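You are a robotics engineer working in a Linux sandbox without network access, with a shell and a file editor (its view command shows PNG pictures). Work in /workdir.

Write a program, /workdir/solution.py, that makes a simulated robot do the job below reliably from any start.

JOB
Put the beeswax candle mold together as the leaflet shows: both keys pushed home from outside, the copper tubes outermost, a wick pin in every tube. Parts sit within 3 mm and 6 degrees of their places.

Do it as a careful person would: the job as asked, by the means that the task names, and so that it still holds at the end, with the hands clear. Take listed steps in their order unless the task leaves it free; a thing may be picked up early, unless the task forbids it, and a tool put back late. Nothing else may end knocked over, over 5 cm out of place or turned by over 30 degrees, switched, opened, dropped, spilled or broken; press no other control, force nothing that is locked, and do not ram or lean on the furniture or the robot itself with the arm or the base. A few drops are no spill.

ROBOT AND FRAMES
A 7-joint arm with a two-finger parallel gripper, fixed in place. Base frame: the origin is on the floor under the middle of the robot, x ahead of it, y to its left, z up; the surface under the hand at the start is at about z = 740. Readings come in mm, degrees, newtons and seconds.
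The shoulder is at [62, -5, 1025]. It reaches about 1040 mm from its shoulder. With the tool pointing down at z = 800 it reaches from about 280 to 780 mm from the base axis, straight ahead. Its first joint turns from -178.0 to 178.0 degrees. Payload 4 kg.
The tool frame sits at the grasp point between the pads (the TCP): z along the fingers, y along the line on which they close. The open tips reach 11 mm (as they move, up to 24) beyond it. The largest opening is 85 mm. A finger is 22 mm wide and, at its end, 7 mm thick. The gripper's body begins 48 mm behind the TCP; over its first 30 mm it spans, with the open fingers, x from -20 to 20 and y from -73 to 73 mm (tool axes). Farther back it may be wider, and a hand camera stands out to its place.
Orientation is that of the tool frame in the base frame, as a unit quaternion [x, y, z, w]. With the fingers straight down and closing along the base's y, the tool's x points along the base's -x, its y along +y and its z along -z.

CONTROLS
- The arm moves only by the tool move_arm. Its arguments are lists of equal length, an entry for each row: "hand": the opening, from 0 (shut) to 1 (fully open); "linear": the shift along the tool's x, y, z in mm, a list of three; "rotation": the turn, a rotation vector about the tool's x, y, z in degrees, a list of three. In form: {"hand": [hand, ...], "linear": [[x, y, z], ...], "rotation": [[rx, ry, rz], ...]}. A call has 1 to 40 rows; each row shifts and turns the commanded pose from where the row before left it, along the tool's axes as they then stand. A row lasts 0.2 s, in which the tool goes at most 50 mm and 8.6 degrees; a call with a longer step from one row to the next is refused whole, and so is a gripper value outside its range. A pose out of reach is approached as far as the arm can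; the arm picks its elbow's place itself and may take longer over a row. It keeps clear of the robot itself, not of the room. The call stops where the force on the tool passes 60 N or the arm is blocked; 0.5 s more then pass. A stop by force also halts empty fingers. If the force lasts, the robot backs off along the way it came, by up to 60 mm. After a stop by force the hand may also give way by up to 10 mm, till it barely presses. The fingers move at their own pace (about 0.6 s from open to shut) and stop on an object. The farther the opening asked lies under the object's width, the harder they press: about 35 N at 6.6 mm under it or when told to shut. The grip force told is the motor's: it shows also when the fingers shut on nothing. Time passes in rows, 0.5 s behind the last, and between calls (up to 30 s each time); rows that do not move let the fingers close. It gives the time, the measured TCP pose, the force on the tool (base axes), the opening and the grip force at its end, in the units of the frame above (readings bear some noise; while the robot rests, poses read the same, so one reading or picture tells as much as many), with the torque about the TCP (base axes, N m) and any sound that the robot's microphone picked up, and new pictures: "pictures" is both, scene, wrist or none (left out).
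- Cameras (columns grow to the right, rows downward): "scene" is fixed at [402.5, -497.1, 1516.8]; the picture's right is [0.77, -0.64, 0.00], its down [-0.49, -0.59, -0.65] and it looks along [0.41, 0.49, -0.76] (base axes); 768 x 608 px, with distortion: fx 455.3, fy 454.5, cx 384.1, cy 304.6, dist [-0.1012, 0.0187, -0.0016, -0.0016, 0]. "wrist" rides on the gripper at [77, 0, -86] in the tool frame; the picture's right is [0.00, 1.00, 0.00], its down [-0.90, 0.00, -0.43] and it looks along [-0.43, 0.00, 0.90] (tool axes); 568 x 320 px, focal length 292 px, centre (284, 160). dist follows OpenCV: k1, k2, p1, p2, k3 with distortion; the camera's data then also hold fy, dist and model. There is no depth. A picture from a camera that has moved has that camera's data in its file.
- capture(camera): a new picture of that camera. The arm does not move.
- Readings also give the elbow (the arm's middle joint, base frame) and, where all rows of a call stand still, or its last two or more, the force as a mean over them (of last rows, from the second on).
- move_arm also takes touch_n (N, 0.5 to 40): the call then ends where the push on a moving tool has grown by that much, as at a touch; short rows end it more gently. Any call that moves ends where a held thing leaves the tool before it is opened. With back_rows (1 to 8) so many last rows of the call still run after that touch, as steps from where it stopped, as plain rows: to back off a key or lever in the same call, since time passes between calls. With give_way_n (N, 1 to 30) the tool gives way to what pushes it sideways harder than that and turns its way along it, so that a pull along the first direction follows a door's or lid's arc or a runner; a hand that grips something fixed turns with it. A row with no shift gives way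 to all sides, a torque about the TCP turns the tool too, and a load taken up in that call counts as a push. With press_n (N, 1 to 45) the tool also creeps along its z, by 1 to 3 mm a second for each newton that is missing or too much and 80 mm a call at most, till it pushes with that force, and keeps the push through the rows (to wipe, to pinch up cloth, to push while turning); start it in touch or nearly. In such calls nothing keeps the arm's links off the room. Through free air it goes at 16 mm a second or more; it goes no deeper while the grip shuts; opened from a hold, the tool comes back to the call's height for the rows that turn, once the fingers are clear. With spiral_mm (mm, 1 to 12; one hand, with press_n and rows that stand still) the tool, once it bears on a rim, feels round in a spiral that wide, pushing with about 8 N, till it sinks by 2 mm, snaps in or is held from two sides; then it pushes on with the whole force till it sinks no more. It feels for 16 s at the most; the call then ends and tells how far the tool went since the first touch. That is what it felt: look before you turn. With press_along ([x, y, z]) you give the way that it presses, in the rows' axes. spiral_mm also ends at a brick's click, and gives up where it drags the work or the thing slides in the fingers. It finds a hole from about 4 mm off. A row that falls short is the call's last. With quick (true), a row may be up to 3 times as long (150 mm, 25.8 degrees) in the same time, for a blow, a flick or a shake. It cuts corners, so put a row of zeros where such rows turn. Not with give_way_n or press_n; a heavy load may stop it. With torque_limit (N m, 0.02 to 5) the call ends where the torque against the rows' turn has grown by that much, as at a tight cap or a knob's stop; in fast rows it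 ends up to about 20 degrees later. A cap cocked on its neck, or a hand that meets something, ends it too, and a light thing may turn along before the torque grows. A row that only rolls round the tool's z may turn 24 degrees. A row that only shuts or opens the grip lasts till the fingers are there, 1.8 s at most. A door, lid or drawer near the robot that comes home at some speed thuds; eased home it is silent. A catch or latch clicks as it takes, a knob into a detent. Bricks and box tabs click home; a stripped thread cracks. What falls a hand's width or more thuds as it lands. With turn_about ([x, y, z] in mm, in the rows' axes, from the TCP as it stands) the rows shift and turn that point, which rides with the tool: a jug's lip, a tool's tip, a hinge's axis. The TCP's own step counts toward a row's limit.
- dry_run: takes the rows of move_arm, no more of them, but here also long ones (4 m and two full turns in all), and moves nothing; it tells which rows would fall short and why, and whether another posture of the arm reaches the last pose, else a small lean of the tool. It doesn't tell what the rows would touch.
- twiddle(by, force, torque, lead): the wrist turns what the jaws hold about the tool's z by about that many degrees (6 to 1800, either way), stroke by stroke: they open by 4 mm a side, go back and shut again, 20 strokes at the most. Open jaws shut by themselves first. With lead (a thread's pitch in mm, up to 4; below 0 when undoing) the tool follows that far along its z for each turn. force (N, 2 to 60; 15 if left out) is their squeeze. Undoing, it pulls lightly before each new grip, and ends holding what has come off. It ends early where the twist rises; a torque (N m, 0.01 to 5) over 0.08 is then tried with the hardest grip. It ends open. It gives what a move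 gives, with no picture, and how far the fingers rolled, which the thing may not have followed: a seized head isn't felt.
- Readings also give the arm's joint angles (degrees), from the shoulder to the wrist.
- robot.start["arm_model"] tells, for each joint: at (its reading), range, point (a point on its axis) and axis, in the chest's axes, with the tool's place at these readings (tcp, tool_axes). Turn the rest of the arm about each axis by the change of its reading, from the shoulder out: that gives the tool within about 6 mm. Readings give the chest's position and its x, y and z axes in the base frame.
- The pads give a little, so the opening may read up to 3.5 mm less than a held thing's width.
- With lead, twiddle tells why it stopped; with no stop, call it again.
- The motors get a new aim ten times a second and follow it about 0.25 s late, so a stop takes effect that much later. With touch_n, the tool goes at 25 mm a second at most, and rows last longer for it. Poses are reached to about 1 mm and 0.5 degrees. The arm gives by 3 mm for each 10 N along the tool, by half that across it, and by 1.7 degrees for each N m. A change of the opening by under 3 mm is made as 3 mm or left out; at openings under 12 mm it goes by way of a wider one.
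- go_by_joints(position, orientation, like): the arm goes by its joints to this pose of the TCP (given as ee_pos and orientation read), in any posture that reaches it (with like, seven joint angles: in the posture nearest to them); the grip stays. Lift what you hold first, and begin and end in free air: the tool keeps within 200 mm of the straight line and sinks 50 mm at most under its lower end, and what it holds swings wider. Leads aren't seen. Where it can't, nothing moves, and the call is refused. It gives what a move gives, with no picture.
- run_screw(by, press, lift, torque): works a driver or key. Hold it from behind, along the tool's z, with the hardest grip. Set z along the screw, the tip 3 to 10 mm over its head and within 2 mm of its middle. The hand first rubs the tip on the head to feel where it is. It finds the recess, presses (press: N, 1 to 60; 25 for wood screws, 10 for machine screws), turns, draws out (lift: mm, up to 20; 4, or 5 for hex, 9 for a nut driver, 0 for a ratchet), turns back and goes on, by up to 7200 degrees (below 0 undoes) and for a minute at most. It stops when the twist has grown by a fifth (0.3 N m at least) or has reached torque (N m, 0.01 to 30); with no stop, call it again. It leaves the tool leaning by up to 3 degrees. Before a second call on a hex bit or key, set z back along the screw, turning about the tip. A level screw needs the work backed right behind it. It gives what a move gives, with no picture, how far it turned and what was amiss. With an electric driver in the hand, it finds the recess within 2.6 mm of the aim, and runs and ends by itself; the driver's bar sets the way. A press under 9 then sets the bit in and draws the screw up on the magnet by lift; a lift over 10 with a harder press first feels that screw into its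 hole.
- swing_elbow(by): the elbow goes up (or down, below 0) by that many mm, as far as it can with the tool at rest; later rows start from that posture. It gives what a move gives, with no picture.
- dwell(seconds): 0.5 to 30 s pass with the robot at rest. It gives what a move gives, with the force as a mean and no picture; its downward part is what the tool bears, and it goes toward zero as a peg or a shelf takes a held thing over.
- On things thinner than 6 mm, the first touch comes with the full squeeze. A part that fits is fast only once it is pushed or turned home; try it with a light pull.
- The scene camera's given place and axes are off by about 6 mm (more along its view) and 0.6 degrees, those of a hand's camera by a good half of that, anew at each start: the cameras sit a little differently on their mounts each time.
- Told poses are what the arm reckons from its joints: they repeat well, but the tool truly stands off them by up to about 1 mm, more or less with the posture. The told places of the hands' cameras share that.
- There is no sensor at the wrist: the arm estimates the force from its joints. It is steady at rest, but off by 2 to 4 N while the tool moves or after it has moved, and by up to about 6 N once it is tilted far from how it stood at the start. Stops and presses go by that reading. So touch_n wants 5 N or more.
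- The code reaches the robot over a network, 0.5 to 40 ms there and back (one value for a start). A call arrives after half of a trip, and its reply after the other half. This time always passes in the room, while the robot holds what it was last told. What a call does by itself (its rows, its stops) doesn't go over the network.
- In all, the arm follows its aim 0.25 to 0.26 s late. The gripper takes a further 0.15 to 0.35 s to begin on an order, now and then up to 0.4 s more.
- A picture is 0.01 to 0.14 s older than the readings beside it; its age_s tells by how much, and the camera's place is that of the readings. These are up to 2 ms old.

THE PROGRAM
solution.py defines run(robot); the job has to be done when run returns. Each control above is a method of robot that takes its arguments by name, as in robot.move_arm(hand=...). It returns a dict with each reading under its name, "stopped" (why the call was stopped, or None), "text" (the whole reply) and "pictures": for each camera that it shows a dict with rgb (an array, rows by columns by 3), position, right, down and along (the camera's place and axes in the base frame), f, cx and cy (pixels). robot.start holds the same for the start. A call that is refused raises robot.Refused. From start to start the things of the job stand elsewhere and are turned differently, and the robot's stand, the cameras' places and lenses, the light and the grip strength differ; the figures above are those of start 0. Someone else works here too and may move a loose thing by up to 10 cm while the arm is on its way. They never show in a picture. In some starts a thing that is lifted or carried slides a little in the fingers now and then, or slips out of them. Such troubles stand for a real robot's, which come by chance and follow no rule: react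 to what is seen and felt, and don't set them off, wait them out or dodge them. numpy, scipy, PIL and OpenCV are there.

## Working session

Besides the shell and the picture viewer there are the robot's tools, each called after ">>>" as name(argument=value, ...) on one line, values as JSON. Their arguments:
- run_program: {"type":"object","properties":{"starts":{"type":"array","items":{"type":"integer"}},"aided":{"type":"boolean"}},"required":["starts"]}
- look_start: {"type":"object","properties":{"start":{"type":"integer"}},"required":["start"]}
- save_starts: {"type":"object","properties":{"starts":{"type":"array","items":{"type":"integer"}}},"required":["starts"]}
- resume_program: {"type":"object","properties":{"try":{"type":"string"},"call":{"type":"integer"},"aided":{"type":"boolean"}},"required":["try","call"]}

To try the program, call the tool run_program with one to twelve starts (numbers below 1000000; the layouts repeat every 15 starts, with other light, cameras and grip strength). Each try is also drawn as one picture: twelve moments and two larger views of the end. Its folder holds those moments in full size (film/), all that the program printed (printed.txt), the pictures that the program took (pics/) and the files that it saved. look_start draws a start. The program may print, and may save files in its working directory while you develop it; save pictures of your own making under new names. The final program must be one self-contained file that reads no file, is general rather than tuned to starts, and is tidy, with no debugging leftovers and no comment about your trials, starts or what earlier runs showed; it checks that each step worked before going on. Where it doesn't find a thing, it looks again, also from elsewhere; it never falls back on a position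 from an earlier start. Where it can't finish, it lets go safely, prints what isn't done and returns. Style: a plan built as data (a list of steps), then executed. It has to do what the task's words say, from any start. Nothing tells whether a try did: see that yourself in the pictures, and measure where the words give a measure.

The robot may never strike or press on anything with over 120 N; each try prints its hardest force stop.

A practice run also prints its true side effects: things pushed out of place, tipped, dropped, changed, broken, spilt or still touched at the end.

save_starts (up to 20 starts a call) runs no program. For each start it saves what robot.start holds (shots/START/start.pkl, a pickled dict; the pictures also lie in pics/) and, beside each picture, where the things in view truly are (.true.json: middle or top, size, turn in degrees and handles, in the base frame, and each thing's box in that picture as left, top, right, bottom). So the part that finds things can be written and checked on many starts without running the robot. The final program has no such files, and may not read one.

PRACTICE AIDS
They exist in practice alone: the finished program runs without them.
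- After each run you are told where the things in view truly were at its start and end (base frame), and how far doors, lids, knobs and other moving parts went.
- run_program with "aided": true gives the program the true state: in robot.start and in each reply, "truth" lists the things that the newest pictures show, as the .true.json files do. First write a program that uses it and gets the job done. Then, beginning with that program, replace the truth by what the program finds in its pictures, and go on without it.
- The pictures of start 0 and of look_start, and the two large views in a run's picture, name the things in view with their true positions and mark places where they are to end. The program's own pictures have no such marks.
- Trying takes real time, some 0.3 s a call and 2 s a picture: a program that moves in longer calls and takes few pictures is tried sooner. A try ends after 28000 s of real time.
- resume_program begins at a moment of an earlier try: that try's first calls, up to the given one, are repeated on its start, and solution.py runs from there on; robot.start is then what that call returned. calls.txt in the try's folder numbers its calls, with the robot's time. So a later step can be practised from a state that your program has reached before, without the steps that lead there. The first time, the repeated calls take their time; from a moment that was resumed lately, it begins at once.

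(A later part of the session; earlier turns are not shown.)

```bash
cd /workdir; cat src/40_arm.py src/50_plan.py
```

```text
# ---------------------------------------------------------------- the arm

DOWN = np.diag([1.0, -1.0, -1.0])
FULL_WIDTH = 85.0


def pointing(z, yaw):
    """Tool orientation with the fingers along z, leant there from straight down with the tool's x at this yaw."""
    return align(-Z, z) @ turn(Z, yaw) @ DOWN


def split(A, B):
    """B, with as many poses before it as it takes to get there from A in rows that the arm accepts."""
    d = difference(B, A)
    count = int(max(np.linalg.norm(d[:3]) / 48, np.degrees(np.linalg.norm(d[3:])) / 8.3)) + 1
    return [nudged(A, d * i / count) for i in range(1, count + 1)]


class Kinematics:
    """Judges tool poses by the arm's posture with its elbow straight up."""

    def __init__(self, start):
        model = start["arm_model"]
        chest = pose(start["chest position"], np.array(start["chest axes"]).T)
        points = apply(chest, model["point"] + [model["tcp"]])
        self.shoulder = np.r_[points[0, :2], points[1, 2]]
        self.upper, self.fore, self.hand = np.linalg.norm(points[[3, 5, 7]] - points[[1, 3, 5]], axis=1)
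        self.limits = np.array(model["range"])[[3, 5, 6], 1]

    def elbow(self, T):
        """The wrist's spare reach, and the upper arm and the forearm as vectors."""
        to_wrist = T[..., :3, 3] - self.hand * T[..., :3, 2] - self.shoulder
        far, out = np.linalg.norm(to_wrist, axis=-1, keepdims=True), unit(to_wrist)
        spare = self.upper + self.fore - far[..., 0]
        far = np.clip(far, self.upper - self.fore + 1, self.upper + self.fore - 1)
        along = (far ** 2 + self.upper ** 2 - self.fore ** 2) / (2 * far)
        upper = along * out + np.sqrt(self.upper ** 2 - along ** 2) * unit(Z - out[..., 2:] * out)
        return spare, upper, far * out - upper

    def posture(self, T):
        """The wrist's spare reach, and the angles of the elbow, the wrist's bend and the wrist's roll."""
        spare, upper, forearm = self.elbow(T)
        hinge = np.cross(T[..., :3, 2], forearm)
        roll = heading([np.vecdot(hinge, T[..., :3, 1]), -np.vecdot(hinge, T[..., :3, 0])])
        return spare, angle(upper, forearm), angle(forearm, T[..., :3, 2]), roll

    def room(self, T):
        """How far the pose is from the nearest limit, counting a degree as a mm; below zero it is out of reach.
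        An upper arm that stands upright counts as a limit, for there the first joint can run wild."""
        spare, elbow, bend, roll = self.posture(T)
        upper, forearm = self.elbow(T)[1:]
        lean = 90 - angle(upper, (upper + forearm) * (1, 1, 0))
        return np.min([spare - 8, bend - 14, self.limits[0] - 6 - elbow, self.limits[1] - 6 - bend,
                       self.limits[2] - 3 - np.abs(roll), 3 * (lean - 2)], axis=0)

    def yaw(self, T):
        """The tool's yaw, counted so that it runs on smoothly over the wrist's whole roll."""
        level = align(T[:3, 2], -Z) @ T[:3, 0]
        about = heading(T[:3, 3] - self.shoulder) + self.posture(T)[3]
        return about + wrap(heading(level) - about)

    def line(self, A, B, step=40.0):
        """Poses from just after A to B, a row apart, that never roll the wrist through its stop."""
        a, b = self.yaw(A), self.yaw(B)
        turning = abs(b - a) + angle(A[:3, 2], B[:3, 2])
        count = int(max(np.linalg.norm(B[:3, 3] - A[:3, 3]) / step, turning / 7.5)) + 1
        return [pose(A[:3, 3] + u * (B[:3, 3] - A[:3, 3]),
                     pointing((1 - u) * A[:3, 2] + u * B[:3, 2], a + u * (b - a)))
                for u in np.arange(1, count + 1) / count]


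class Arm:
    """Moves the tool through poses given in the base frame."""

    def __init__(self, robot):
        self.robot = robot
        self.kinematics = Kinematics(robot.start)
        self.read(robot.start)
        self.aim = self.tool
        self.opening = min(self.width, FULL_WIDTH)

    def read(self, reply):
        self.reply = reply
        self.tool = pose(reply["ee_pos"], Rotation.from_quat(reply["orientation"]).as_matrix())
        self.width = reply["width"]
        self.force = np.array(reply["contact_force"])

    def call(self, control, **arguments):
        try:
            self.read(getattr(self.robot, control)(**arguments))
        except self.robot.Refused as refusal:
            raise Trouble(f"{control} was refused: {refusal}") from refusal

    def follow(self, poses, settle=0, picture=False, **options):
        """One row for each pose, then some at rest. Returns why the arm stopped early, or None."""
        poses = [T for a, b in zip([self.aim] + poses, poses) for T in split(a, b)]
        poses += [poses[-1] if poses else self.aim] * settle
        while poses:
            batch, poses = poses[:40], poses[40:]
            rows = [inv(a) @ b for a, b in zip([self.aim] + batch, batch)]
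            self.call("move_arm", hand=[float(self.opening / FULL_WIDTH)] * len(rows),
                      linear=[r[:3, 3].tolist() for r in rows], rotation=[rotvec(r[:3, :3]).tolist() for r in rows],
                      pictures="wrist" if picture and not poses else "none", **options)
            error = difference(self.tool, batch[-1])
            if self.reply["stopped"] or np.linalg.norm(error[:3]) > 6:
                self.aim = self.tool
                return self.reply["stopped"] or "fell short"
            self.aim = nudged(batch[-1], error * (0.5 if settle else 0.0))
        return None

    def move(self, *targets, step=40.0, **options):
        poses = []
        for a, b in zip((self.aim,) + targets, targets):
            poses += self.kinematics.line(a, b, step)
        return self.follow(poses, **options)

    def grip(self, opening):
        self.opening = float(np.clip(opening, 0, FULL_WIDTH))
        self.follow([self.aim])

    def raise_elbow(self):
        """Swings the elbow back up where it has drifted down to one side."""
        sag = (self.kinematics.shoulder + self.kinematics.elbow(self.tool)[1])[2] - self.reply["elbow"][2]
        if sag > 40:
            self.call("swing_elbow", by=float(sag))
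            self.aim = self.tool

    @property
    def wound(self):
        """Whether the first joint has swung far round from the hand's side, toward its stop."""
        return abs(self.reply["joint angles"][0] - heading(self.tool[:3, 3])) > 80

    def unwind(self, T):
        """Goes to a high, free pose by the joints, into the posture with the elbow up."""
        like = [float(heading(T[:3, 3])), 20.0, 0.0, 85.0, 0.0, 60.0, float(self.kinematics.posture(T)[3])]
        self.call("go_by_joints", position=T[:3, 3].tolist(), like=like,
                  orientation=Rotation.from_matrix(T[:3, :3]).as_quat().tolist())
        self.aim = self.tool


# ---------------------------------------------------------------- planning

FREE = 25.0


def clearance(shape, poses, bodies, table):
    """For each pose, the shape's distance from the bodies and the table, up to FREE."""
    poses = np.float32(poses).reshape(-1, 4, 4)
    points = poses[:, :3, :3] @ shape.cloud.T + poses[:, :3, 3:]
    lows, highs = points.min(2), points.max(2)
    gaps = np.minimum(lows[:, 2] - table, FREE)
    for other, T in bodies:
        corners = apply(T, other.corners)
        low, high = corners.min(0) - FREE, corners.max(0) + FREE
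        for k in np.flatnonzero(((lows < high) & (highs > low)).all(1)):
            near = points[k].T[((points[k].T > low) & (points[k].T < high)).all(1)]
            gaps[k] = other.distance(apply(inv(T), near)).min(initial=gaps[k])
    return gaps


class Planner:
    """Finds poses and ways for the hand among the things on the table."""

    def __init__(self, kinematics, things, table):
        self.kinematics, self.things, self.table = kinematics, things, table

    def bodies(self, *without):
        return [thing.body for thing in self.things if thing not in without]

    def gap(self, poses, width, bodies, load=None):
        """For each tool pose, the room round the hand and its load (a shape and its pose in the hand)."""
        gaps = [clearance(finger_shape(round(width)), poses, bodies, self.table),
                clearance(WRIST, poses, bodies, self.table) - 5]
        if load:
            gaps.append(clearance(load[0], np.array(poses) @ load[1], bodies, self.table))
        return np.min(gaps, axis=0)

    def within_reach(self, T):
        """The pose, or else the nearest one in reach that lies level with it toward or away from the robot."""
        outward = unit((T[:3, 3] - self.kinematics.shoulder) * (1, 1, 0))
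        tries = (shifted(T, outward * sign * by) for by in range(0, 200, 10) for sign in (-1, 1))
        return next((U for U in tries if self.kinematics.room(U) > 0), T)

    def route(self, A, B, width, bodies, load=None):
        """The waypoints of the lowest clear way from A to B."""
        def raised(T, height):
            return self.within_reach(shifted(T, (height - T[2, 3]) * Z)) if height > T[2, 3] + 1 else T

        middle = (A[:3, 3] + B[:3, 3]) / 2
        hub = pose(np.r_[500 * unit(middle[:2]), 1060], pointing(-Z, (self.kinematics.yaw(A) + self.kinematics.yaw(B)) / 2))
        heights = np.arange(min(A[2, 3], B[2, 3]), max(A[2, 3], B[2, 3], 1100) + 30, 30)
        ways = [[raised(A, h), raised(B, h), B] for h in heights]
        ways += [[raised(A, h), hub, raised(B, h), B] for h in heights[::2]]
        gaps = self.gap([A, B], width, bodies, load)
        if gaps[1] < -4:
            raise Trouble("no room for the hand where it is to go")
        needed = min(15, gaps.min() - 1.5)
        best = (-np.inf, None)
        for way_points in ways:
            poses = [T for a, b in zip([A] + way_points, way_points) for T in self.kinematics.line(a, b, 16)]
            far = np.array([min(np.linalg.norm((T - end)[:3, 3]) for end in (A, B)) for T in poses])
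            spare = min(self.kinematics.room(np.array(poses)).min() / 4 + 1.5,
                        (self.gap(poses, width, bodies, load) - np.minimum(needed + far / 4, 18)).min())
            if spare >= 0:
                return way_points
            best = max(best, (spare, way_points), key=lambda pair: pair[0])
        if best[0] < -10:
            raise Trouble("no clear way for the hand")
        return best[1]

    def free_spots(self, thing, table_top):
        """Points on the table that are well in reach and far from the other things and from the edge, best first."""
        points = grid((300, -500), (760, 700), 20).reshape(-1, 3) + self.table * Z
        taken = KDTree(np.vstack([apply(T, shape.cloud)[:, :2] for shape, T in self.bodies(thing)]))
        room = np.minimum(taken.query(points[:, :2])[0], -table_top.distance(points) - 25)
        merit = np.minimum(room, thing.shape.radius + 50) - np.abs(np.linalg.norm(points[:, :2], axis=1) - 530) / 6
        spots = []
        for point in points[np.argsort(-merit)]:
            if len(spots) < 3 and all(np.linalg.norm(point - spot) > 90 for spot in spots):
                spots.append(point)
        return spots

    def viewpoint(self, points, distance, like, view, bodies, screens, load=None, seen_from=(), side=None):
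        """A tool pose near `like` and clear of the bodies, whose camera shows the points well past the screens, and
        from elsewhere than those eyes did. `view` is any picture taken with the hand as it is now; `side` is a wished
        direction toward the camera."""
        centre, camera = points.mean(0), inv(view.tool) @ view.camera
        cover = view.cover([], load)
        sight = camera[:3, :3] @ unit([0, -0.14, 1])
        directions = [Z] + [turn(Z, a) @ turn(Y, lean) @ Z for lean in (18, 36) for a in range(0, 360, 45)]
        options = []
        for direction in directions:
            eye = centre + distance * direction
            open_to = np.ones(len(points), bool)
            for shape, T in screens:
                if np.linalg.norm(np.cross(T[:3, 3] - centre, direction)) < shape.radius + np.ptp(points, axis=0).max():
                    for solid in shape.solids:
                        open_to &= ~solid.hides(apply(inv(T), points), apply(inv(T), eye))
            cost = sum(max(0, 40 - angle(direction, other - centre)) / 40 for other in seen_from)
            cost += 0 if side is None else angle(direction, side) / 25
            for yaw in heading(like[:3, 0]) + np.arange(0, 360, 30):
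                R = pointing(-Z, yaw)
                R = align(R @ sight, -direction) @ R
                T = pose(eye - R @ camera[:3, 3], R)
                if angle(R[:, 2], -Z) < 52 and self.kinematics.room(T) > 10:
                    shown = (view.seen(apply(view.tool @ inv(T), points), cover)[0] & open_to).mean()
                    turning = abs(self.kinematics.yaw(T) - self.kinematics.yaw(like)) + angle(R[:, 2], like[:3, 2])
                    options.append((cost - 3 * shown + turning / 250, T))
        for _, T in sorted(options, key=lambda option: option[0]):
            if self.gap([T], view.width, bodies, load)[0] > 17:
                return T
        if distance > 450:
            raise Trouble("no place to look from")
        return self.viewpoint(points, distance + 50, like, view, bodies, screens, load, seen_from, side)
```

```bash
cd /workdir; cat src/55_grasp.py src/60_sight.py
```

```text
# ---------------------------------------------------------------- grasps

@dataclass(eq=False)
class Pinch:
    """Where the pads can close on a part: about a point, along an axis, with the tips so far beyond it."""
    centre: tuple
    axis: np.ndarray
    width: float
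    depths: tuple
    cost: float = 0.0


TUBE_PINCHES = [Pinch((0, 0, 47), Y, 28.4, (5, 8, 2, -1)), Pinch((0, 0, 24), Y, 21.5, (5, 2), 1.0),
                Pinch((0, 0, 0), Y, 20.4, (5, 2), 1.0), Pinch((0, 0, -26), Y, 19.2, (4, 1), 1.2)]
PINCHES = {
    "strip": [Pinch((x, 0, 4), Y, 30, (4, 7, 2), abs(x) / 50) for x in (0, -16, 16, -32, 32, -64, 64)]
    + [Pinch((x, y, 0), Z, 20, (4,), 1 + abs(x) / 50) for x in (0, -32, 32) for y in (-9, 9)],
    "end": [Pinch((0, 0, 48), X, 14, (14, 6)), Pinch((0, 0, 48), Y, 36, (14, 6, 2, -1), 0.3),
            Pinch((0, 0, 0), Y, 56, (4,), 1.0)],
    "top": [Pinch((x, 0, 0), Y, 56, (8, 5, 2, -1), abs(x) / 25) for x in (0, -20, 20, -40, 40, -80, 80, -120, 120)]
    + [Pinch((x, 0, 0), turn(X, a) @ Y, 57.7, (5, 3), 3 + abs(x) / 25) for x in (0, -40, 40, -80, 80) for a in (-14, 14)],
    "key": [Pinch((16.5, 0, 0), Y, 18, (7, 4, 1)), Pinch((20, 0, 0), Y, 18, (7, 4, 1), 0.5),
            Pinch((14, 0, 0), Z, 19.6, (6, 3), 0.5), Pinch((0, 0, -4.5), X, 48, (4, 0), 1.0)],
    "pewter": TUBE_PINCHES, "copper": TUBE_PINCHES,
    "pin": [Pinch((0, 0, 48), turn(Z, a) @ Y, 14.8, (12, 8, 5, 2), abs(a) / 200) for a in (0, -22, 22, -34, 34, 45)],
}
MARGINS = (10.0, 6.0, 3.5)
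APPROACH = 45.0
STEEPEST = 80.0
CLEAR, GRAZING = 1.2, -1.0  # the room that the hand keeps, as a rule and as a last resort


@lru_cache(maxsize=None)
def holds(kind, grain):
    """All ways in which the hand fits round a part: the cost, the pinch, and the tool's pose in the part's frame."""
    found, part = [], SHAPES[kind]
    for pinch in PINCHES[kind]:
        first = -Z if pinch.axis @ Z == 0 else X
        for y, pitch, (rank, depth) in itertools.product((pinch.axis, -pinch.axis), range(0, 360, grain), enumerate(pinch.depths)):
            z = turn(y, pitch) @ first
            tool = pose(pinch.centre - z * (tip_reach(pinch.width) - depth), np.column_stack([np.cross(y, z), y, z]))
            hand = finger_shape(round(pinch.width + 5)), WRIST
            if min(min(clearance(shape, tool, [(part, np.eye(4))], -FAR), clearance(part, np.eye(4), [(shape, tool)], -FAR))
                   for shape in hand) > 1.8:
                end_on = kind in ROUND and angle(tool[:3, :3] @ (-77, 0, 103), -Z) < 25
                found.append((pinch.cost + 0.25 * rank + 0.8 * end_on, pinch, tool))
    return found


def equivalents(kind, T, grain):
    """The turns of a part at T about its own origin that change nothing."""
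    if kind not in ("pewter", "copper"):
        return SYMMETRY.get(kind, [np.eye(4)])
    level = heading(T[2, :2]) if T[2, 2] < 0.99 else 0.0
    return [spin(Z, level + a) for a in range(0, 360, grain)]


def backward(tool):
    """The way in which the hand comes and goes: as nearly upward as the pads allow."""
    return unit(Z - tool[2, 1] * tool[:3, 1])


@dataclass(eq=False)
class Place:
    """Where a part is to go: its pose on a carrier (or on the table), the start of its last straight way there
    in its own axes, and by how much it may be let go early on that way."""
    carrier: Thing
    local: np.ndarray
    entry: np.ndarray
    early: float = 0.0

    @property
    def pose(self):
        return self.carrier.pose @ self.local if self.carrier else self.local

    @property
    def way(self):
        return self.pose[:3, :3] @ self.entry


@dataclass(eq=False)
class Dock:
    """The hand at one end of a move: the part's equivalent turn there, the opening, and how early it lets go."""
    cost: float
    twist: np.ndarray
    opening: float
    early: float


@dataclass(eq=False)
class Grasp:
    cost: float
    pinch: Pinch
    hold: np.ndarray
    take: Dock
    place: Place


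def resting(T):
    """The place from which a part that lies at T is lifted."""
    return Place(None, T, 60 * T[2, :3])


class Berth:
    """Judges the ways in which the hand can be at a place with a part, among the other things: in steps of
    `grain` degrees, and keeping `least` mm clear."""

    def __init__(self, planner, thing, place, grain=15, least=CLEAR):
        self.planner, self.kind, self.place, self.grain, self.least = planner, thing.kind, place, grain, least
        self.bodies, self.fumbles = planner.bodies(thing), thing.fumbles
        self.twists = np.array(equivalents(thing.kind, place.pose, grain))
        self.options, self.docks = {}, {}

    def ranked(self, tool):
        """The part's equivalent turns that put the tool in reach and not too aslant, cheapest first."""
        key, kinematics = tool.tobytes(), self.planner.kinematics
        if key not in self.options:
            poses = self.place.pose @ self.twists @ tool
            cost = (np.degrees(np.arccos(np.clip(-poses[:, 2, 2], -1, 1))) / 30) ** 2 + (poses[:, 2, 1] / 0.3) ** 2
            room = kinematics.room(poses)
            cost += np.maximum(0, 30 - room) / 40 + np.abs(kinematics.posture(poses)[3]) / 400
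            for T in self.fumbles:
                cost += 2 * (np.linalg.norm((poses - T)[:, :3, 3], axis=1) < 8) * (angle(poses[:, :3, 2], T[:3, 2]) < 20)
            good = (room > 0) & (-poses[:, 2, 2] > np.cos(np.radians(STEEPEST)))
            self.options[key] = [(cost[i], self.twists[i]) for i in np.argsort(cost) if good[i]]
        return self.options[key]

    def dock(self, tool, width):
        """The cheapest of those turns that leaves room for the hand, both holding and open, or None."""
        key, gap, way = tool.tobytes(), self.planner.gap, self.place.way
        if key in self.docks:
            return self.docks[key]
        best = None
        for (cost, twist), short in itertools.product(self.ranked(tool), sorted({0, self.place.early / 2, self.place.early})):
            cost += 0.06 * short
            if best and cost >= best.cost:
                continue
            T = shifted(self.place.pose @ twist @ tool, unit(way) * short)
            holding = [shifted(T, way * share) for share in (0.3, 0.6, 1)]
            leaving = [shifted(T, backward(T) * by) for by in (0, 10, 25, APPROACH)]
            shut = gap([T], width, self.bodies)[0]
            if shut < self.least or self.planner.kinematics.room(np.array([holding[-1], leaving[-1]])).min() < 0:
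                continue
            shut = min(shut, gap(holding, width, self.bodies).min())
            for rank, margin in enumerate(MARGINS):
                opening = min(width + 2 * margin, FULL_WIDTH)
                spare = min(shut, gap(leaving, opening, self.bodies).min())
                total = cost + 0.25 * rank + 0.12 * max(0, 4 - spare)
                if spare >= self.least and (not best or total < best.cost):
                    best = Dock(total, twist, opening, short)
                if spare >= min(shut, 4):
                    break
        self.docks[key] = best
        return best


def best_grasp(source, goal=None):
    """The best way to take a part from one berth and to set it down in another, or None."""
    ends, best = [source, goal] if goal else [source], None
    options = [(cost + sum(end.ranked(tool)[0][0] for end in ends), cost, pinch, tool)
               for cost, pinch, tool in holds(source.kind, source.grain) if all(end.ranked(tool) for end in ends)]
    for bound, cost, pinch, tool in sorted(options, key=lambda option: option[0]):
        if best and bound >= best.cost:
            break
        if all(end.dock(tool, pinch.width) for end in ends):
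            docks = [end.dock(tool, pinch.width) for end in ends]
            cost += sum(dock.cost for dock in docks)
            if not best or cost < best.cost:
                best = Grasp(cost, pinch, inv(tool), docks[0], goal and goal.place)
    return best


def pusher(planner, thing, way, distance):
    """A tool pose with the shut fingers just behind a part, from which they can push it that far, or None."""
    middle, others = thing.pose[:3, 3], planner.bodies(thing)
    behind = middle + way * (((apply(thing.pose, thing.shape.corners) - middle) @ way).min() - 20)
    floor = max(TABLE, thing.shape.lowest(thing.pose))
    leans = [(0, 0), *itertools.product((8, 16, 25, 35, 45), range(0, 360, 20))]
    for (lean, toward), height, yaw in itertools.product(leans, (3, 6, 9), range(0, 360, 90)):
        z = turn(Z, heading(way) + toward) @ turn(Y, lean) @ -Z
        tool = pose(behind - tip_reach(0) * z, pointing(z, heading(way) + yaw))
        tool = shifted(tool, (floor + height - finger_shape(0).lowest(tool)) * Z)
        path = np.array([shifted(tool, by * way) for by in np.linspace(0, distance + 10, 7)]
                        + [shifted(tool, rise * Z) for rise in (APPROACH / 2, APPROACH)])
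        if (planner.kinematics.room(path).min() > 0 and planner.gap([tool], 0, planner.bodies())[0] > 1
                and planner.gap(path, 0, others).min() > 2):
            return tool
    return None


def best_push(planner, thing, table_top):
    """A short push that brings a part to where it can be grasped: the tool's pose and the shift, or None.
    Pushes along the part's own axes come first, for it goes straightest that way."""
    T = thing.pose @ equivalents(thing.kind, thing.pose, 15)[0]
    along = heading(T[:3, 2] if T[2, 2] ** 2 < 0.5 else T[:3, 0])
    inside = max(table_top.distance(T[:3, 3]) + 10, -60)
    for slant, distance, quarter in itertools.product((0, 30, 60), (20, 30, 45, 70, 100, 140), (0, 180, 90, 270)):
        way = turn(Z, along + quarter + slant) @ X
        path = [shifted(T, by * way + 2 * Z) for by in range(10, distance + 1, 5)]
        if clearance(thing.shape, path, planner.bodies(thing), -FAR).min() > -2 and table_top.distance(path[-1][:3, 3]) < inside:
            tool = pusher(planner, thing, way, distance)
            if tool is not None and best_grasp(Berth(planner, thing, resting(shifted(T, distance * way)), least=CLEAR + 1)):
                return tool, distance * way
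    return None


# ---------------------------------------------------------------- looking

HIGH = 1080.0
SURVEY = [(480, 540, 21), (490, 290, 18), (505, 40, 15), (495, -230, 17),
          (600, -330, 40), (610, -60, 38), (600, 200, 39), (570, 450, 40)]  # x, y and outward lean of the tool


def over(support, thing):
    """Whether a thing is above the footprint of a flat support."""
    return support is not None and support.shape.distance(apply(inv(support.pose), thing.pose[:3, 3]) * (1, 1, 0) + Z) < 0


class Bench:
    """The robot at its table: what it knows of the things there, and how it moves and looks among them."""

    def __init__(self, robot):
        self.arm = Arm(robot)
        self.things, self.mount = [], [np.eye(4)]
        self.planner = Planner(self.arm.kinematics, self.things, TABLE)
        self.bodies = self.planner.bodies
        self.held = self.hold = self.view = self.table_top = None

    def one(self, kind):
        return next((thing for thing in self.things if thing.kind == kind), None)

    def homes(self, kind):
        """The places that the rack or the tray has for parts of a kind."""
        carrier, poses, height = HOMES.get(kind, (None, [], 0))
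        return [Place(self.one(carrier), local, height * Z, height / 4) for local in poses if self.one(carrier)]

    def haunts(self, kind):
        """Poses at which parts of a kind are likely to be."""
        return [home.pose for home in self.homes(kind)]

    @property
    def load(self):
        return self.held and (self.held.shape, self.hold)

    def picture(self):
        reply = self.arm.reply
        if "wrist" not in (reply.get("pictures") or {}):
            self.arm.follow([], settle=1, picture=True)
        self.view = View(self.arm.reply["pictures"]["wrist"], self.arm.tool, self.arm.width, self.mount)
        return self.view

    def go(self, T):
        """Takes the hand to a pose by a clear way and returns the picture from there."""
        self.arm.raise_elbow()
        way_points = self.planner.route(self.arm.aim, T, self.arm.width, self.bodies(self.held), self.load)
        stop = self.arm.move(*way_points, step=30 if self.held else 40, settle=2, picture=True)
        if stop:
            raise Trouble(f"the arm stopped on its way: {stop}")
        return self.picture()

    def rise(self):
        """Lifts the hand high above everything on the table."""
        self.arm.move(self.planner.within_reach(shifted(self.arm.aim, max(0, HIGH - self.arm.aim[2, 3]) * Z)))

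    def straighten(self):
        """Brings an arm that has wound itself up back into its usual posture."""
        if self.arm.wound:
            self.rise()
            self.arm.unwind(pose((*500 * unit(self.arm.aim[:2, 3]), HIGH), pointing(-Z, heading(self.arm.aim[:3, 3]))))

    def look(self, points, distance, without=(), like=None, seen_from=(), side=None):
        return self.go(self.planner.viewpoint(
            points, distance, self.arm.aim if like is None else like, self.view, self.bodies(self.held),
            self.bodies(self.held, *without), self.load, [view.camera[:3, 3] for view in seen_from], side))

    def look_round(self, thing, distance, sides):
        """Pictures of a level thing and the ground round it, from the sides at these angles to its x axis."""
        points = apply(thing.pose, thing.shape.skin[0][:60] * (1.3, 1.3, 1))
        return [self.look(points, distance, self.things, side=thing.pose[:3, :3] @ turn(Z, a) @ turn(Y, 30) @ Z)
                for a in sides]

    def overview(self):
        """Pictures of the whole table from high above."""
        poses = [pose((x, y, HIGH), pointing(turn(Z, y / 20) @ turn(Y, -lean) @ -Z, y / 20)) for x, y, lean in SURVEY]
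        self.rise()
        self.arm.unwind(poses[0])
        views = []
        for T in poses:
            self.arm.move(T, settle=2, picture=True)
            views.append(self.picture())
        return views

    def looks(self, views, *without):
        """The views with their covers, for a study of the things that are left out of these."""
        bodies, load = self.bodies(self.held, *without), None if self.held in without else self.load
        return [(view, view.cover(bodies, load)) for view in views]

    def find(self, kind, views, area, floors, count, without=(), hints=(), anywhere=False):
        """Searches the pictures for things of a kind: anywhere, or only where no other part shows."""
        others = [thing for thing in self.things if thing is not self.held and thing not in without]
        scenery = [thing.body for thing in others if thing.kind in SCENERY]
        parts = [thing.body for thing in others if kind in STANCES and thing.kind not in CARRIERS and not anywhere]
        looks = [(view, cover * view.clear_of(scenery, 8) * view.clear_of(parts, 2))
                 for view, cover in self.looks(views, *without)]
        return search(kind, looks, [thing.body for thing in others], area, floors, count, hints)

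    def take_stock(self, kinds, views):
        """Lists the things of these kinds afresh, except for the mold and what lies within it."""
        known = list(self.things)
        self.things[:] = self.mold + [thing for thing in known if thing not in self.mold and not thing.astray
                                      and over(self.one("base"), thing)]
        for kind in kinds:
            missing = INVENTORY[kind] - sum(thing.kind == kind for thing in self.things)
            hints = [thing.pose for thing in known if thing.kind == kind] + self.haunts(kind)
            if missing > 0:
                found = self.find(kind, views, self.table_top, [TABLE + 4 * (kind in STANCES)], missing, hints=hints)
                self.things += [Thing(kind, T) for _, T in found]

    def survey(self):
        """Looks the whole table over."""
        views = self.overview()
        self.table_top = table_top([(view, view.cover([])) for view in views], TABLE)
        self.take_stock(("base", "leaflet"), views)
        if not self.one("base"):
            raise Trouble("the base is not to be seen")
        self.planner.table = TABLE + TALLEST
        try:
            views += self.look_round(self.one("base"), 300, (0, 90, 180, 270))
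            self.fit_mold(views, 2 * (12, 10, 8, 8, 6, 6, 4, 4, 3, 3, 2, 2, 1.5, 1.5), self.mount)
            self.take_stock(LARGE, views)
            for thing in filter(None, map(self.one, CARRIERS)):
                views += self.look_round(thing, 350, (0, 90, 180, 270))
        finally:
            self.planner.table = TABLE
        self.take_stock(INVENTORY, views)

    @property
    def mold(self):
        return [thing for thing in self.things if thing.kind == "base" or thing.place is not None]

    def move_mold(self, T):
        for thing in self.mold:
            thing.pose = flat(*T[:2, 3], TABLE + 12, heading(T[:3, 0])) @ (np.eye(4) if thing.place is None else thing.place)

    def fit_mold(self, views, reaches=(8, 6, 4, 3, 2, 1.5, 1.5), mount=None, belief=LEVEL):
        """Corrects the mold's place from its wooden parts and tells how well the pictures bear it out."""
        base = self.one("base")
        self.move_mold(base.pose)
        frame = [thing for thing in self.mold if thing.kind in ("base", "end", "top")]
        members = [(thing.shape, inv(base.pose) @ thing.pose, self.looks(views, thing)) for thing in frame]
        T = fit(base.pose, members, belief, reaches, mount)
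        self.move_mold(T)
        return max(quality(*thing.body, self.looks(views, thing)) for thing in self.mold if thing in frame or thing.kind == "pewter")
```

```bash
cd /workdir; cat src/65_hand.py
```

```text
# ---------------------------------------------------------------- taking and setting down

TOUCH = 8.0
PUSH = 20.0
FINE = (6, 4, 3, 2, 1.5, 1.5)
SEEN = {"pin": 0.3}
RETRY_OFFSETS = [(0, 0), (0, 0), (1.2, 0), (-1.2, 0), (0, 1.2), (0, -1.2)]  # across and along the pads' closing line
ROUND_OFFSETS = [(0, 0), (0, 0), (3, 0), (-3, 0), (6, 0), (-6, 0), (0, 2.5), (0, -2.5)]


def seen_enough(kind, score):
    return score > SEEN.get(kind, 0.45)


def column(centre, radius):
    return Solid(lathe((radius, 0), (radius, 2000)) + centre * (1, 1, 0))


class Hand(Bench):
    """Finds single parts again, takes them and sets them down."""

    def study(self, thing, views, starts, belief=stiffness(3, 5)):
        """How well the pictures bear out the thing near the best of these poses, and its pose there."""
        looks = self.looks(views, thing)
        fits = [fit_part(thing.kind, T, looks, belief, FINE) for T in starts]
        return max(((quality(thing.shape, T, looks), T) for T in fits), key=lambda pair: pair[0])

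    def close_looks(self, thing, count=2, further=0, like=None):
        marks, distance = apply(thing.pose, thing.shape.skin[0][:40]), max(190, 1.8 * thing.shape.radius) + further
        views, without = [], self.mold if thing.kind == "base" else [thing]
        for _ in range(count):
            views.append(self.look(marks, distance, without, like, views))
        return views

    def sighted(self, thing, views, radius, floors):
        """Whether the pictures show a loose part within a radius of where it was; notes its pose if so."""
        score, T = self.study(thing, views, [thing.pose])
        if score < 0.7 or apart(thing.kind, T, thing.pose) > 4:
            area = column(thing.pose[:3, 3], radius)
            hints = [T] + [U for U in self.haunts(thing.kind) if area.distance(U[:3, 3]) < 0]
            starts = [U for anywhere in (False, True)
                      for _, U in self.find(thing.kind, views, area, floors, 1, [thing], hints, anywhere)]
            score, T = self.study(thing, views, [T, *starts])
        self.score = score
        if seen_enough(thing.kind, score):
            thing.pose = T
        return seen_enough(thing.kind, score)

    def locate(self, thing):
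        """Looks at a loose part from close by; if it has gone from there, looks round for it."""
        def close_by():
            return self.sighted(thing, self.close_looks(thing), 20, [thing.shape.lowest(thing.pose)])

        self.straighten()
        if not thing.astray and close_by():
            return
        carriers = [other for other in filter(None, map(self.one, CARRIERS)) if over(other, thing) and not thing.astray]
        thing.astray, views = False, self.close_looks(thing, 3, 170)
        if any(self.study(carrier, views, [carrier.pose], LEVEL)[0] < 0.45 for carrier in carriers):
            self.survey()
            raise Trouble(f"the {carriers[0].kind} was not where it had been")
        if not (self.sighted(thing, views, 170, FLOORS) and close_by()):
            self.things.remove(thing)
            raise Trouble(f"the {thing.kind} is not where it was")

    def check_mold(self, views):
        """Corrects the mold's place from these pictures; if it has gone from there, looks round for it."""
        base = self.one("base")
        before = base.pose
        if self.fit_mold(views) > 0.4:
            return
        self.move_mold(before)
        views = self.close_looks(base, 3, 130)
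        found = self.find("base", views, column(before[:3, 3], 170), [TABLE], 1, self.mold, [before])
        if found:
            self.move_mold(min((found[0][1] @ twist for twist in HALF_TURN), key=lambda T: angle(T[:3, 0], before[:3, 0])))
            self.fit_mold(views)
            self.fit_mold(self.close_looks(base))
        raise Trouble("the mold was not where it had been")

    def pick(self, thing, grasp):
        thing.pose = thing.pose @ grasp.take.twist
        tool = thing.pose @ inv(grasp.hold)
        self.arm.grip(grasp.take.opening)
        view = self.go(shifted(tool, APPROACH * backward(tool)))
        score, T = self.study(thing, [view], [thing.pose], stiffness((0.5, 0.5, 0.15), 0.5))
        if not seen_enough(thing.kind, 1.6 * score) or apart(thing.kind, T, thing.pose) > 4:
            raise Trouble(f"the {thing.kind} has moved")
        thing.pose, tool = T, T @ inv(grasp.hold)
        blocked = self.arm.move(tool, step=6, settle=1, touch_n=TOUCH)
        if not blocked:
            self.arm.grip(grasp.pinch.width - 10)
        if blocked or abs(self.arm.width - grasp.pinch.width + 1) > 4:
            thing.fumbles += (tool,)
            raise Trouble(f"the fingers did not {'get to' if blocked else 'close on'} the {thing.kind}")
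        self.held, self.hold, self.pinch = thing, grasp.hold, grasp.pinch
        rises = [shifted(thing.pose, by * Z) for by in range(20, 130, 10)]
        free = clearance(thing.shape, rises, self.bodies(thing), TABLE) > 12
        lifted = self.planner.within_reach(rises[np.argmax(free) if free.any() else -1] @ inv(self.hold))
        self.arm.move(shifted(self.arm.aim, 12 * Z), lifted, step=12, settle=2, picture=True)
        self.check_hold(self.picture())

    def shove(self, thing, tool, shift):
        """Pushes a part along with the shut fingers."""
        way, slack = unit(shift), clearance(finger_shape(0), tool, [thing.body], -FAR)[0]
        self.arm.grip(0)
        self.go(shifted(tool, APPROACH * Z))
        self.arm.move(tool, shifted(tool, shift + slack * way), step=5, settle=1, touch_n=TOUCH)
        thing.pose = shifted(thing.pose, way * max(0, (self.arm.tool - tool)[:3, 3] @ way - slack))
        self.arm.move(tool, shifted(tool, APPROACH * Z), step=12, picture=True)
        self.picture()

    def check_hold(self, view):
        """Measures how the part sits in the fingers; a slip is believed only where it fits clearly better.
        A pin's pitch is left alone, for its rod mirrors the things round it."""
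        thing, pitches = self.held, self.held.kind != "pin"
        self.check_grip()
        pivot = view.tool @ pose(apply(self.hold, self.pinch.centre))
        member = (thing.shape, inv(pivot) @ view.tool @ self.hold, self.looks([view], thing))
        starts = [(pivot, (0.4, 0.15, 0.15), 0.8) if pitches else (pivot, (0.05, 0.15, 0.15), 0.01)]
        if pitches:
            slips = np.array([shifted(pivot, -by * backward(view.tool)) @ spin(Y, a)
                              for by in range(0, 16, 3) for a in range(-40, 41, 4)])
            likely = slips[np.argsort(-likeness(thing.shape, slips @ member[1], member[2]))[:3]]
            starts += [(T, (1, 0.3, 1), 3) for T in (pivot, *likely)]
        fits = [fit(T, [member], stiffness(shift, (0.2, pitch, 0.2), view.tool[:3, :3]), FINE) for T, shift, pitch in starts]
        moves = np.array([difference(T, pivot) for T in fits]) * (1, 1, 1, 20, 20, 20)
        fits = [T @ member[1] for T in fits]
        scores = [quality(thing.shape, T, member[2]) - min(0.14, 0.03 * np.linalg.norm(move)) for T, move in zip(fits, moves)]
        self.scores = scores
        thing.pose = fits[np.argmax(scores)]
        self.hold = inv(view.tool) @ thing.pose

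    def check_rod(self):
        """Measures the held pin's pitch from where its rod is seen to end against the bare table."""
        spot = self.planner.free_spots(self.held, self.table_top)[0]
        view = self.go(self.planner.within_reach(shifted(self.arm.aim, spot + 40 * Z - apply(self.arm.aim @ self.hold, ROD_TIP))))
        pivot = pose(apply(self.hold, KNOB))
        holds = [pivot @ spin(Y, a) @ inv(pivot) @ self.hold for a in sorted(np.arange(-45, 45, 0.5), key=abs)]
        knob, *tips = view.project(apply(view.tool, [pivot[:3, 3]] + [apply(hold, ROD_TIP) for hold in holds]))[0]
        way = 1 if tips[0][1] > knob[1] + 30 else -1
        end = view.ridge_end(knob + (0, 38 * way), way)
        self.hold = holds[np.argmin(np.abs(np.clip(np.round(tips)[:, 1], 0, view.size[1] - 1) - end))]

    def check_grip(self):
        if self.held and self.arm.width < self.pinch.width - 6:
            thing, self.held = self.held, None
            thing.pose, thing.astray = pose((*(self.arm.tool @ self.hold)[:2, 3], TABLE + 20)), True
            raise Trouble(f"the {thing.kind} slipped out of the fingers")

    def dock_at(self, place):
        return Berth(self.planner, self.held, place, 5, 0.2).dock(inv(self.hold), self.pinch.width)

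    def put(self, place):
        """Sets the held part in its place under a force guard, trying again a little aside if it meets a rim."""
        dock, in_mold = self.dock_at(place), place.carrier is self.one("base")

        def goal(share):
            short = unit(place.way) * dock.early
            return shifted(place.pose @ dock.twist @ inv(self.hold), short + share * (place.way - short))

        fresh = in_mold and self.held.shape.radius > 90
        if fresh:
            self.check_mold(self.close_looks(place.carrier, 1, like=goal(1)))
        elif place.carrier and not in_mold:
            place.carrier.pose = self.study(place.carrier, self.close_looks(place.carrier), [place.carrier.pose], LEVEL)[1]
        view = self.go(goal(1))
        for across, along in ROUND_OFFSETS if self.held.kind in ROUND else RETRY_OFFSETS:
            for _ in range(3):
                self.check_hold(view)
                if not self.check_carrier(place.carrier, view) and not fresh:
                    self.check_mold(self.close_looks(place.carrier))
                    fresh = True
                error = difference(goal(1), self.arm.tool)
                if np.linalg.norm(error[:3]) + 100 * np.linalg.norm(error[3:]) < 3:
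                    break
                dock = self.dock_at(place)
                if not dock:
                    raise Trouble(f"the {self.held.kind} has turned in the fingers")
                view = self.go(goal(1))
            inward = -unit(place.way)
            sideways = unit(np.cross(self.arm.aim[:3, 1], inward))
            aside = across * sideways + along * np.cross(inward, sideways)
            self.arm.move(shifted(goal(0.8), aside), shifted(goal(0), aside + inward), step=6, settle=1, touch_n=TOUCH)
            self.check_grip()
            short = (goal(0) - self.arm.tool)[:3, 3] @ inward
            self.after_insert(short, inward, goal(0))
            if short + dock.early < place.early + 2.5:
                return self.release(dock.opening, place.pose @ dock.twist)
            self.arm.move(shifted(self.arm.aim, -inward * (np.linalg.norm(place.way) - dock.early - short)),
                          step=10, settle=2, picture=True)
            view = self.picture()
            if self.held.kind == "pin":
                self.check_rod()
                view = self.view
        raise Trouble(f"the {self.held.kind} does not go in")

    def check_carrier(self, carrier, view):
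        """Corrects the place of the mold or the rack from the picture taken just above it.
        False if the picture shows too little of the mold for that."""
        belief = stiffness((0.5, 0.5, 0.1), (0.05, 0.05, 0.2))
        if carrier is self.one("base"):
            before = carrier.pose
            if self.fit_mold([view], (4, 3, 2, 1.5, 1.5), belief=belief) < 0.3:
                self.move_mold(before)
                return False
        elif carrier:
            carrier.pose = self.study(carrier, [view], [carrier.pose], belief)[1]
        return True

    def after_insert(self, *a):
        pass

    def release(self, opening, T):
        self.held.pose, self.held = T, None
        self.arm.grip(opening)
        self.back_off()

    def back_off(self):
        self.arm.move(shifted(self.arm.aim, APPROACH * backward(self.arm.aim)), step=12, picture=True)
        self.picture()
```

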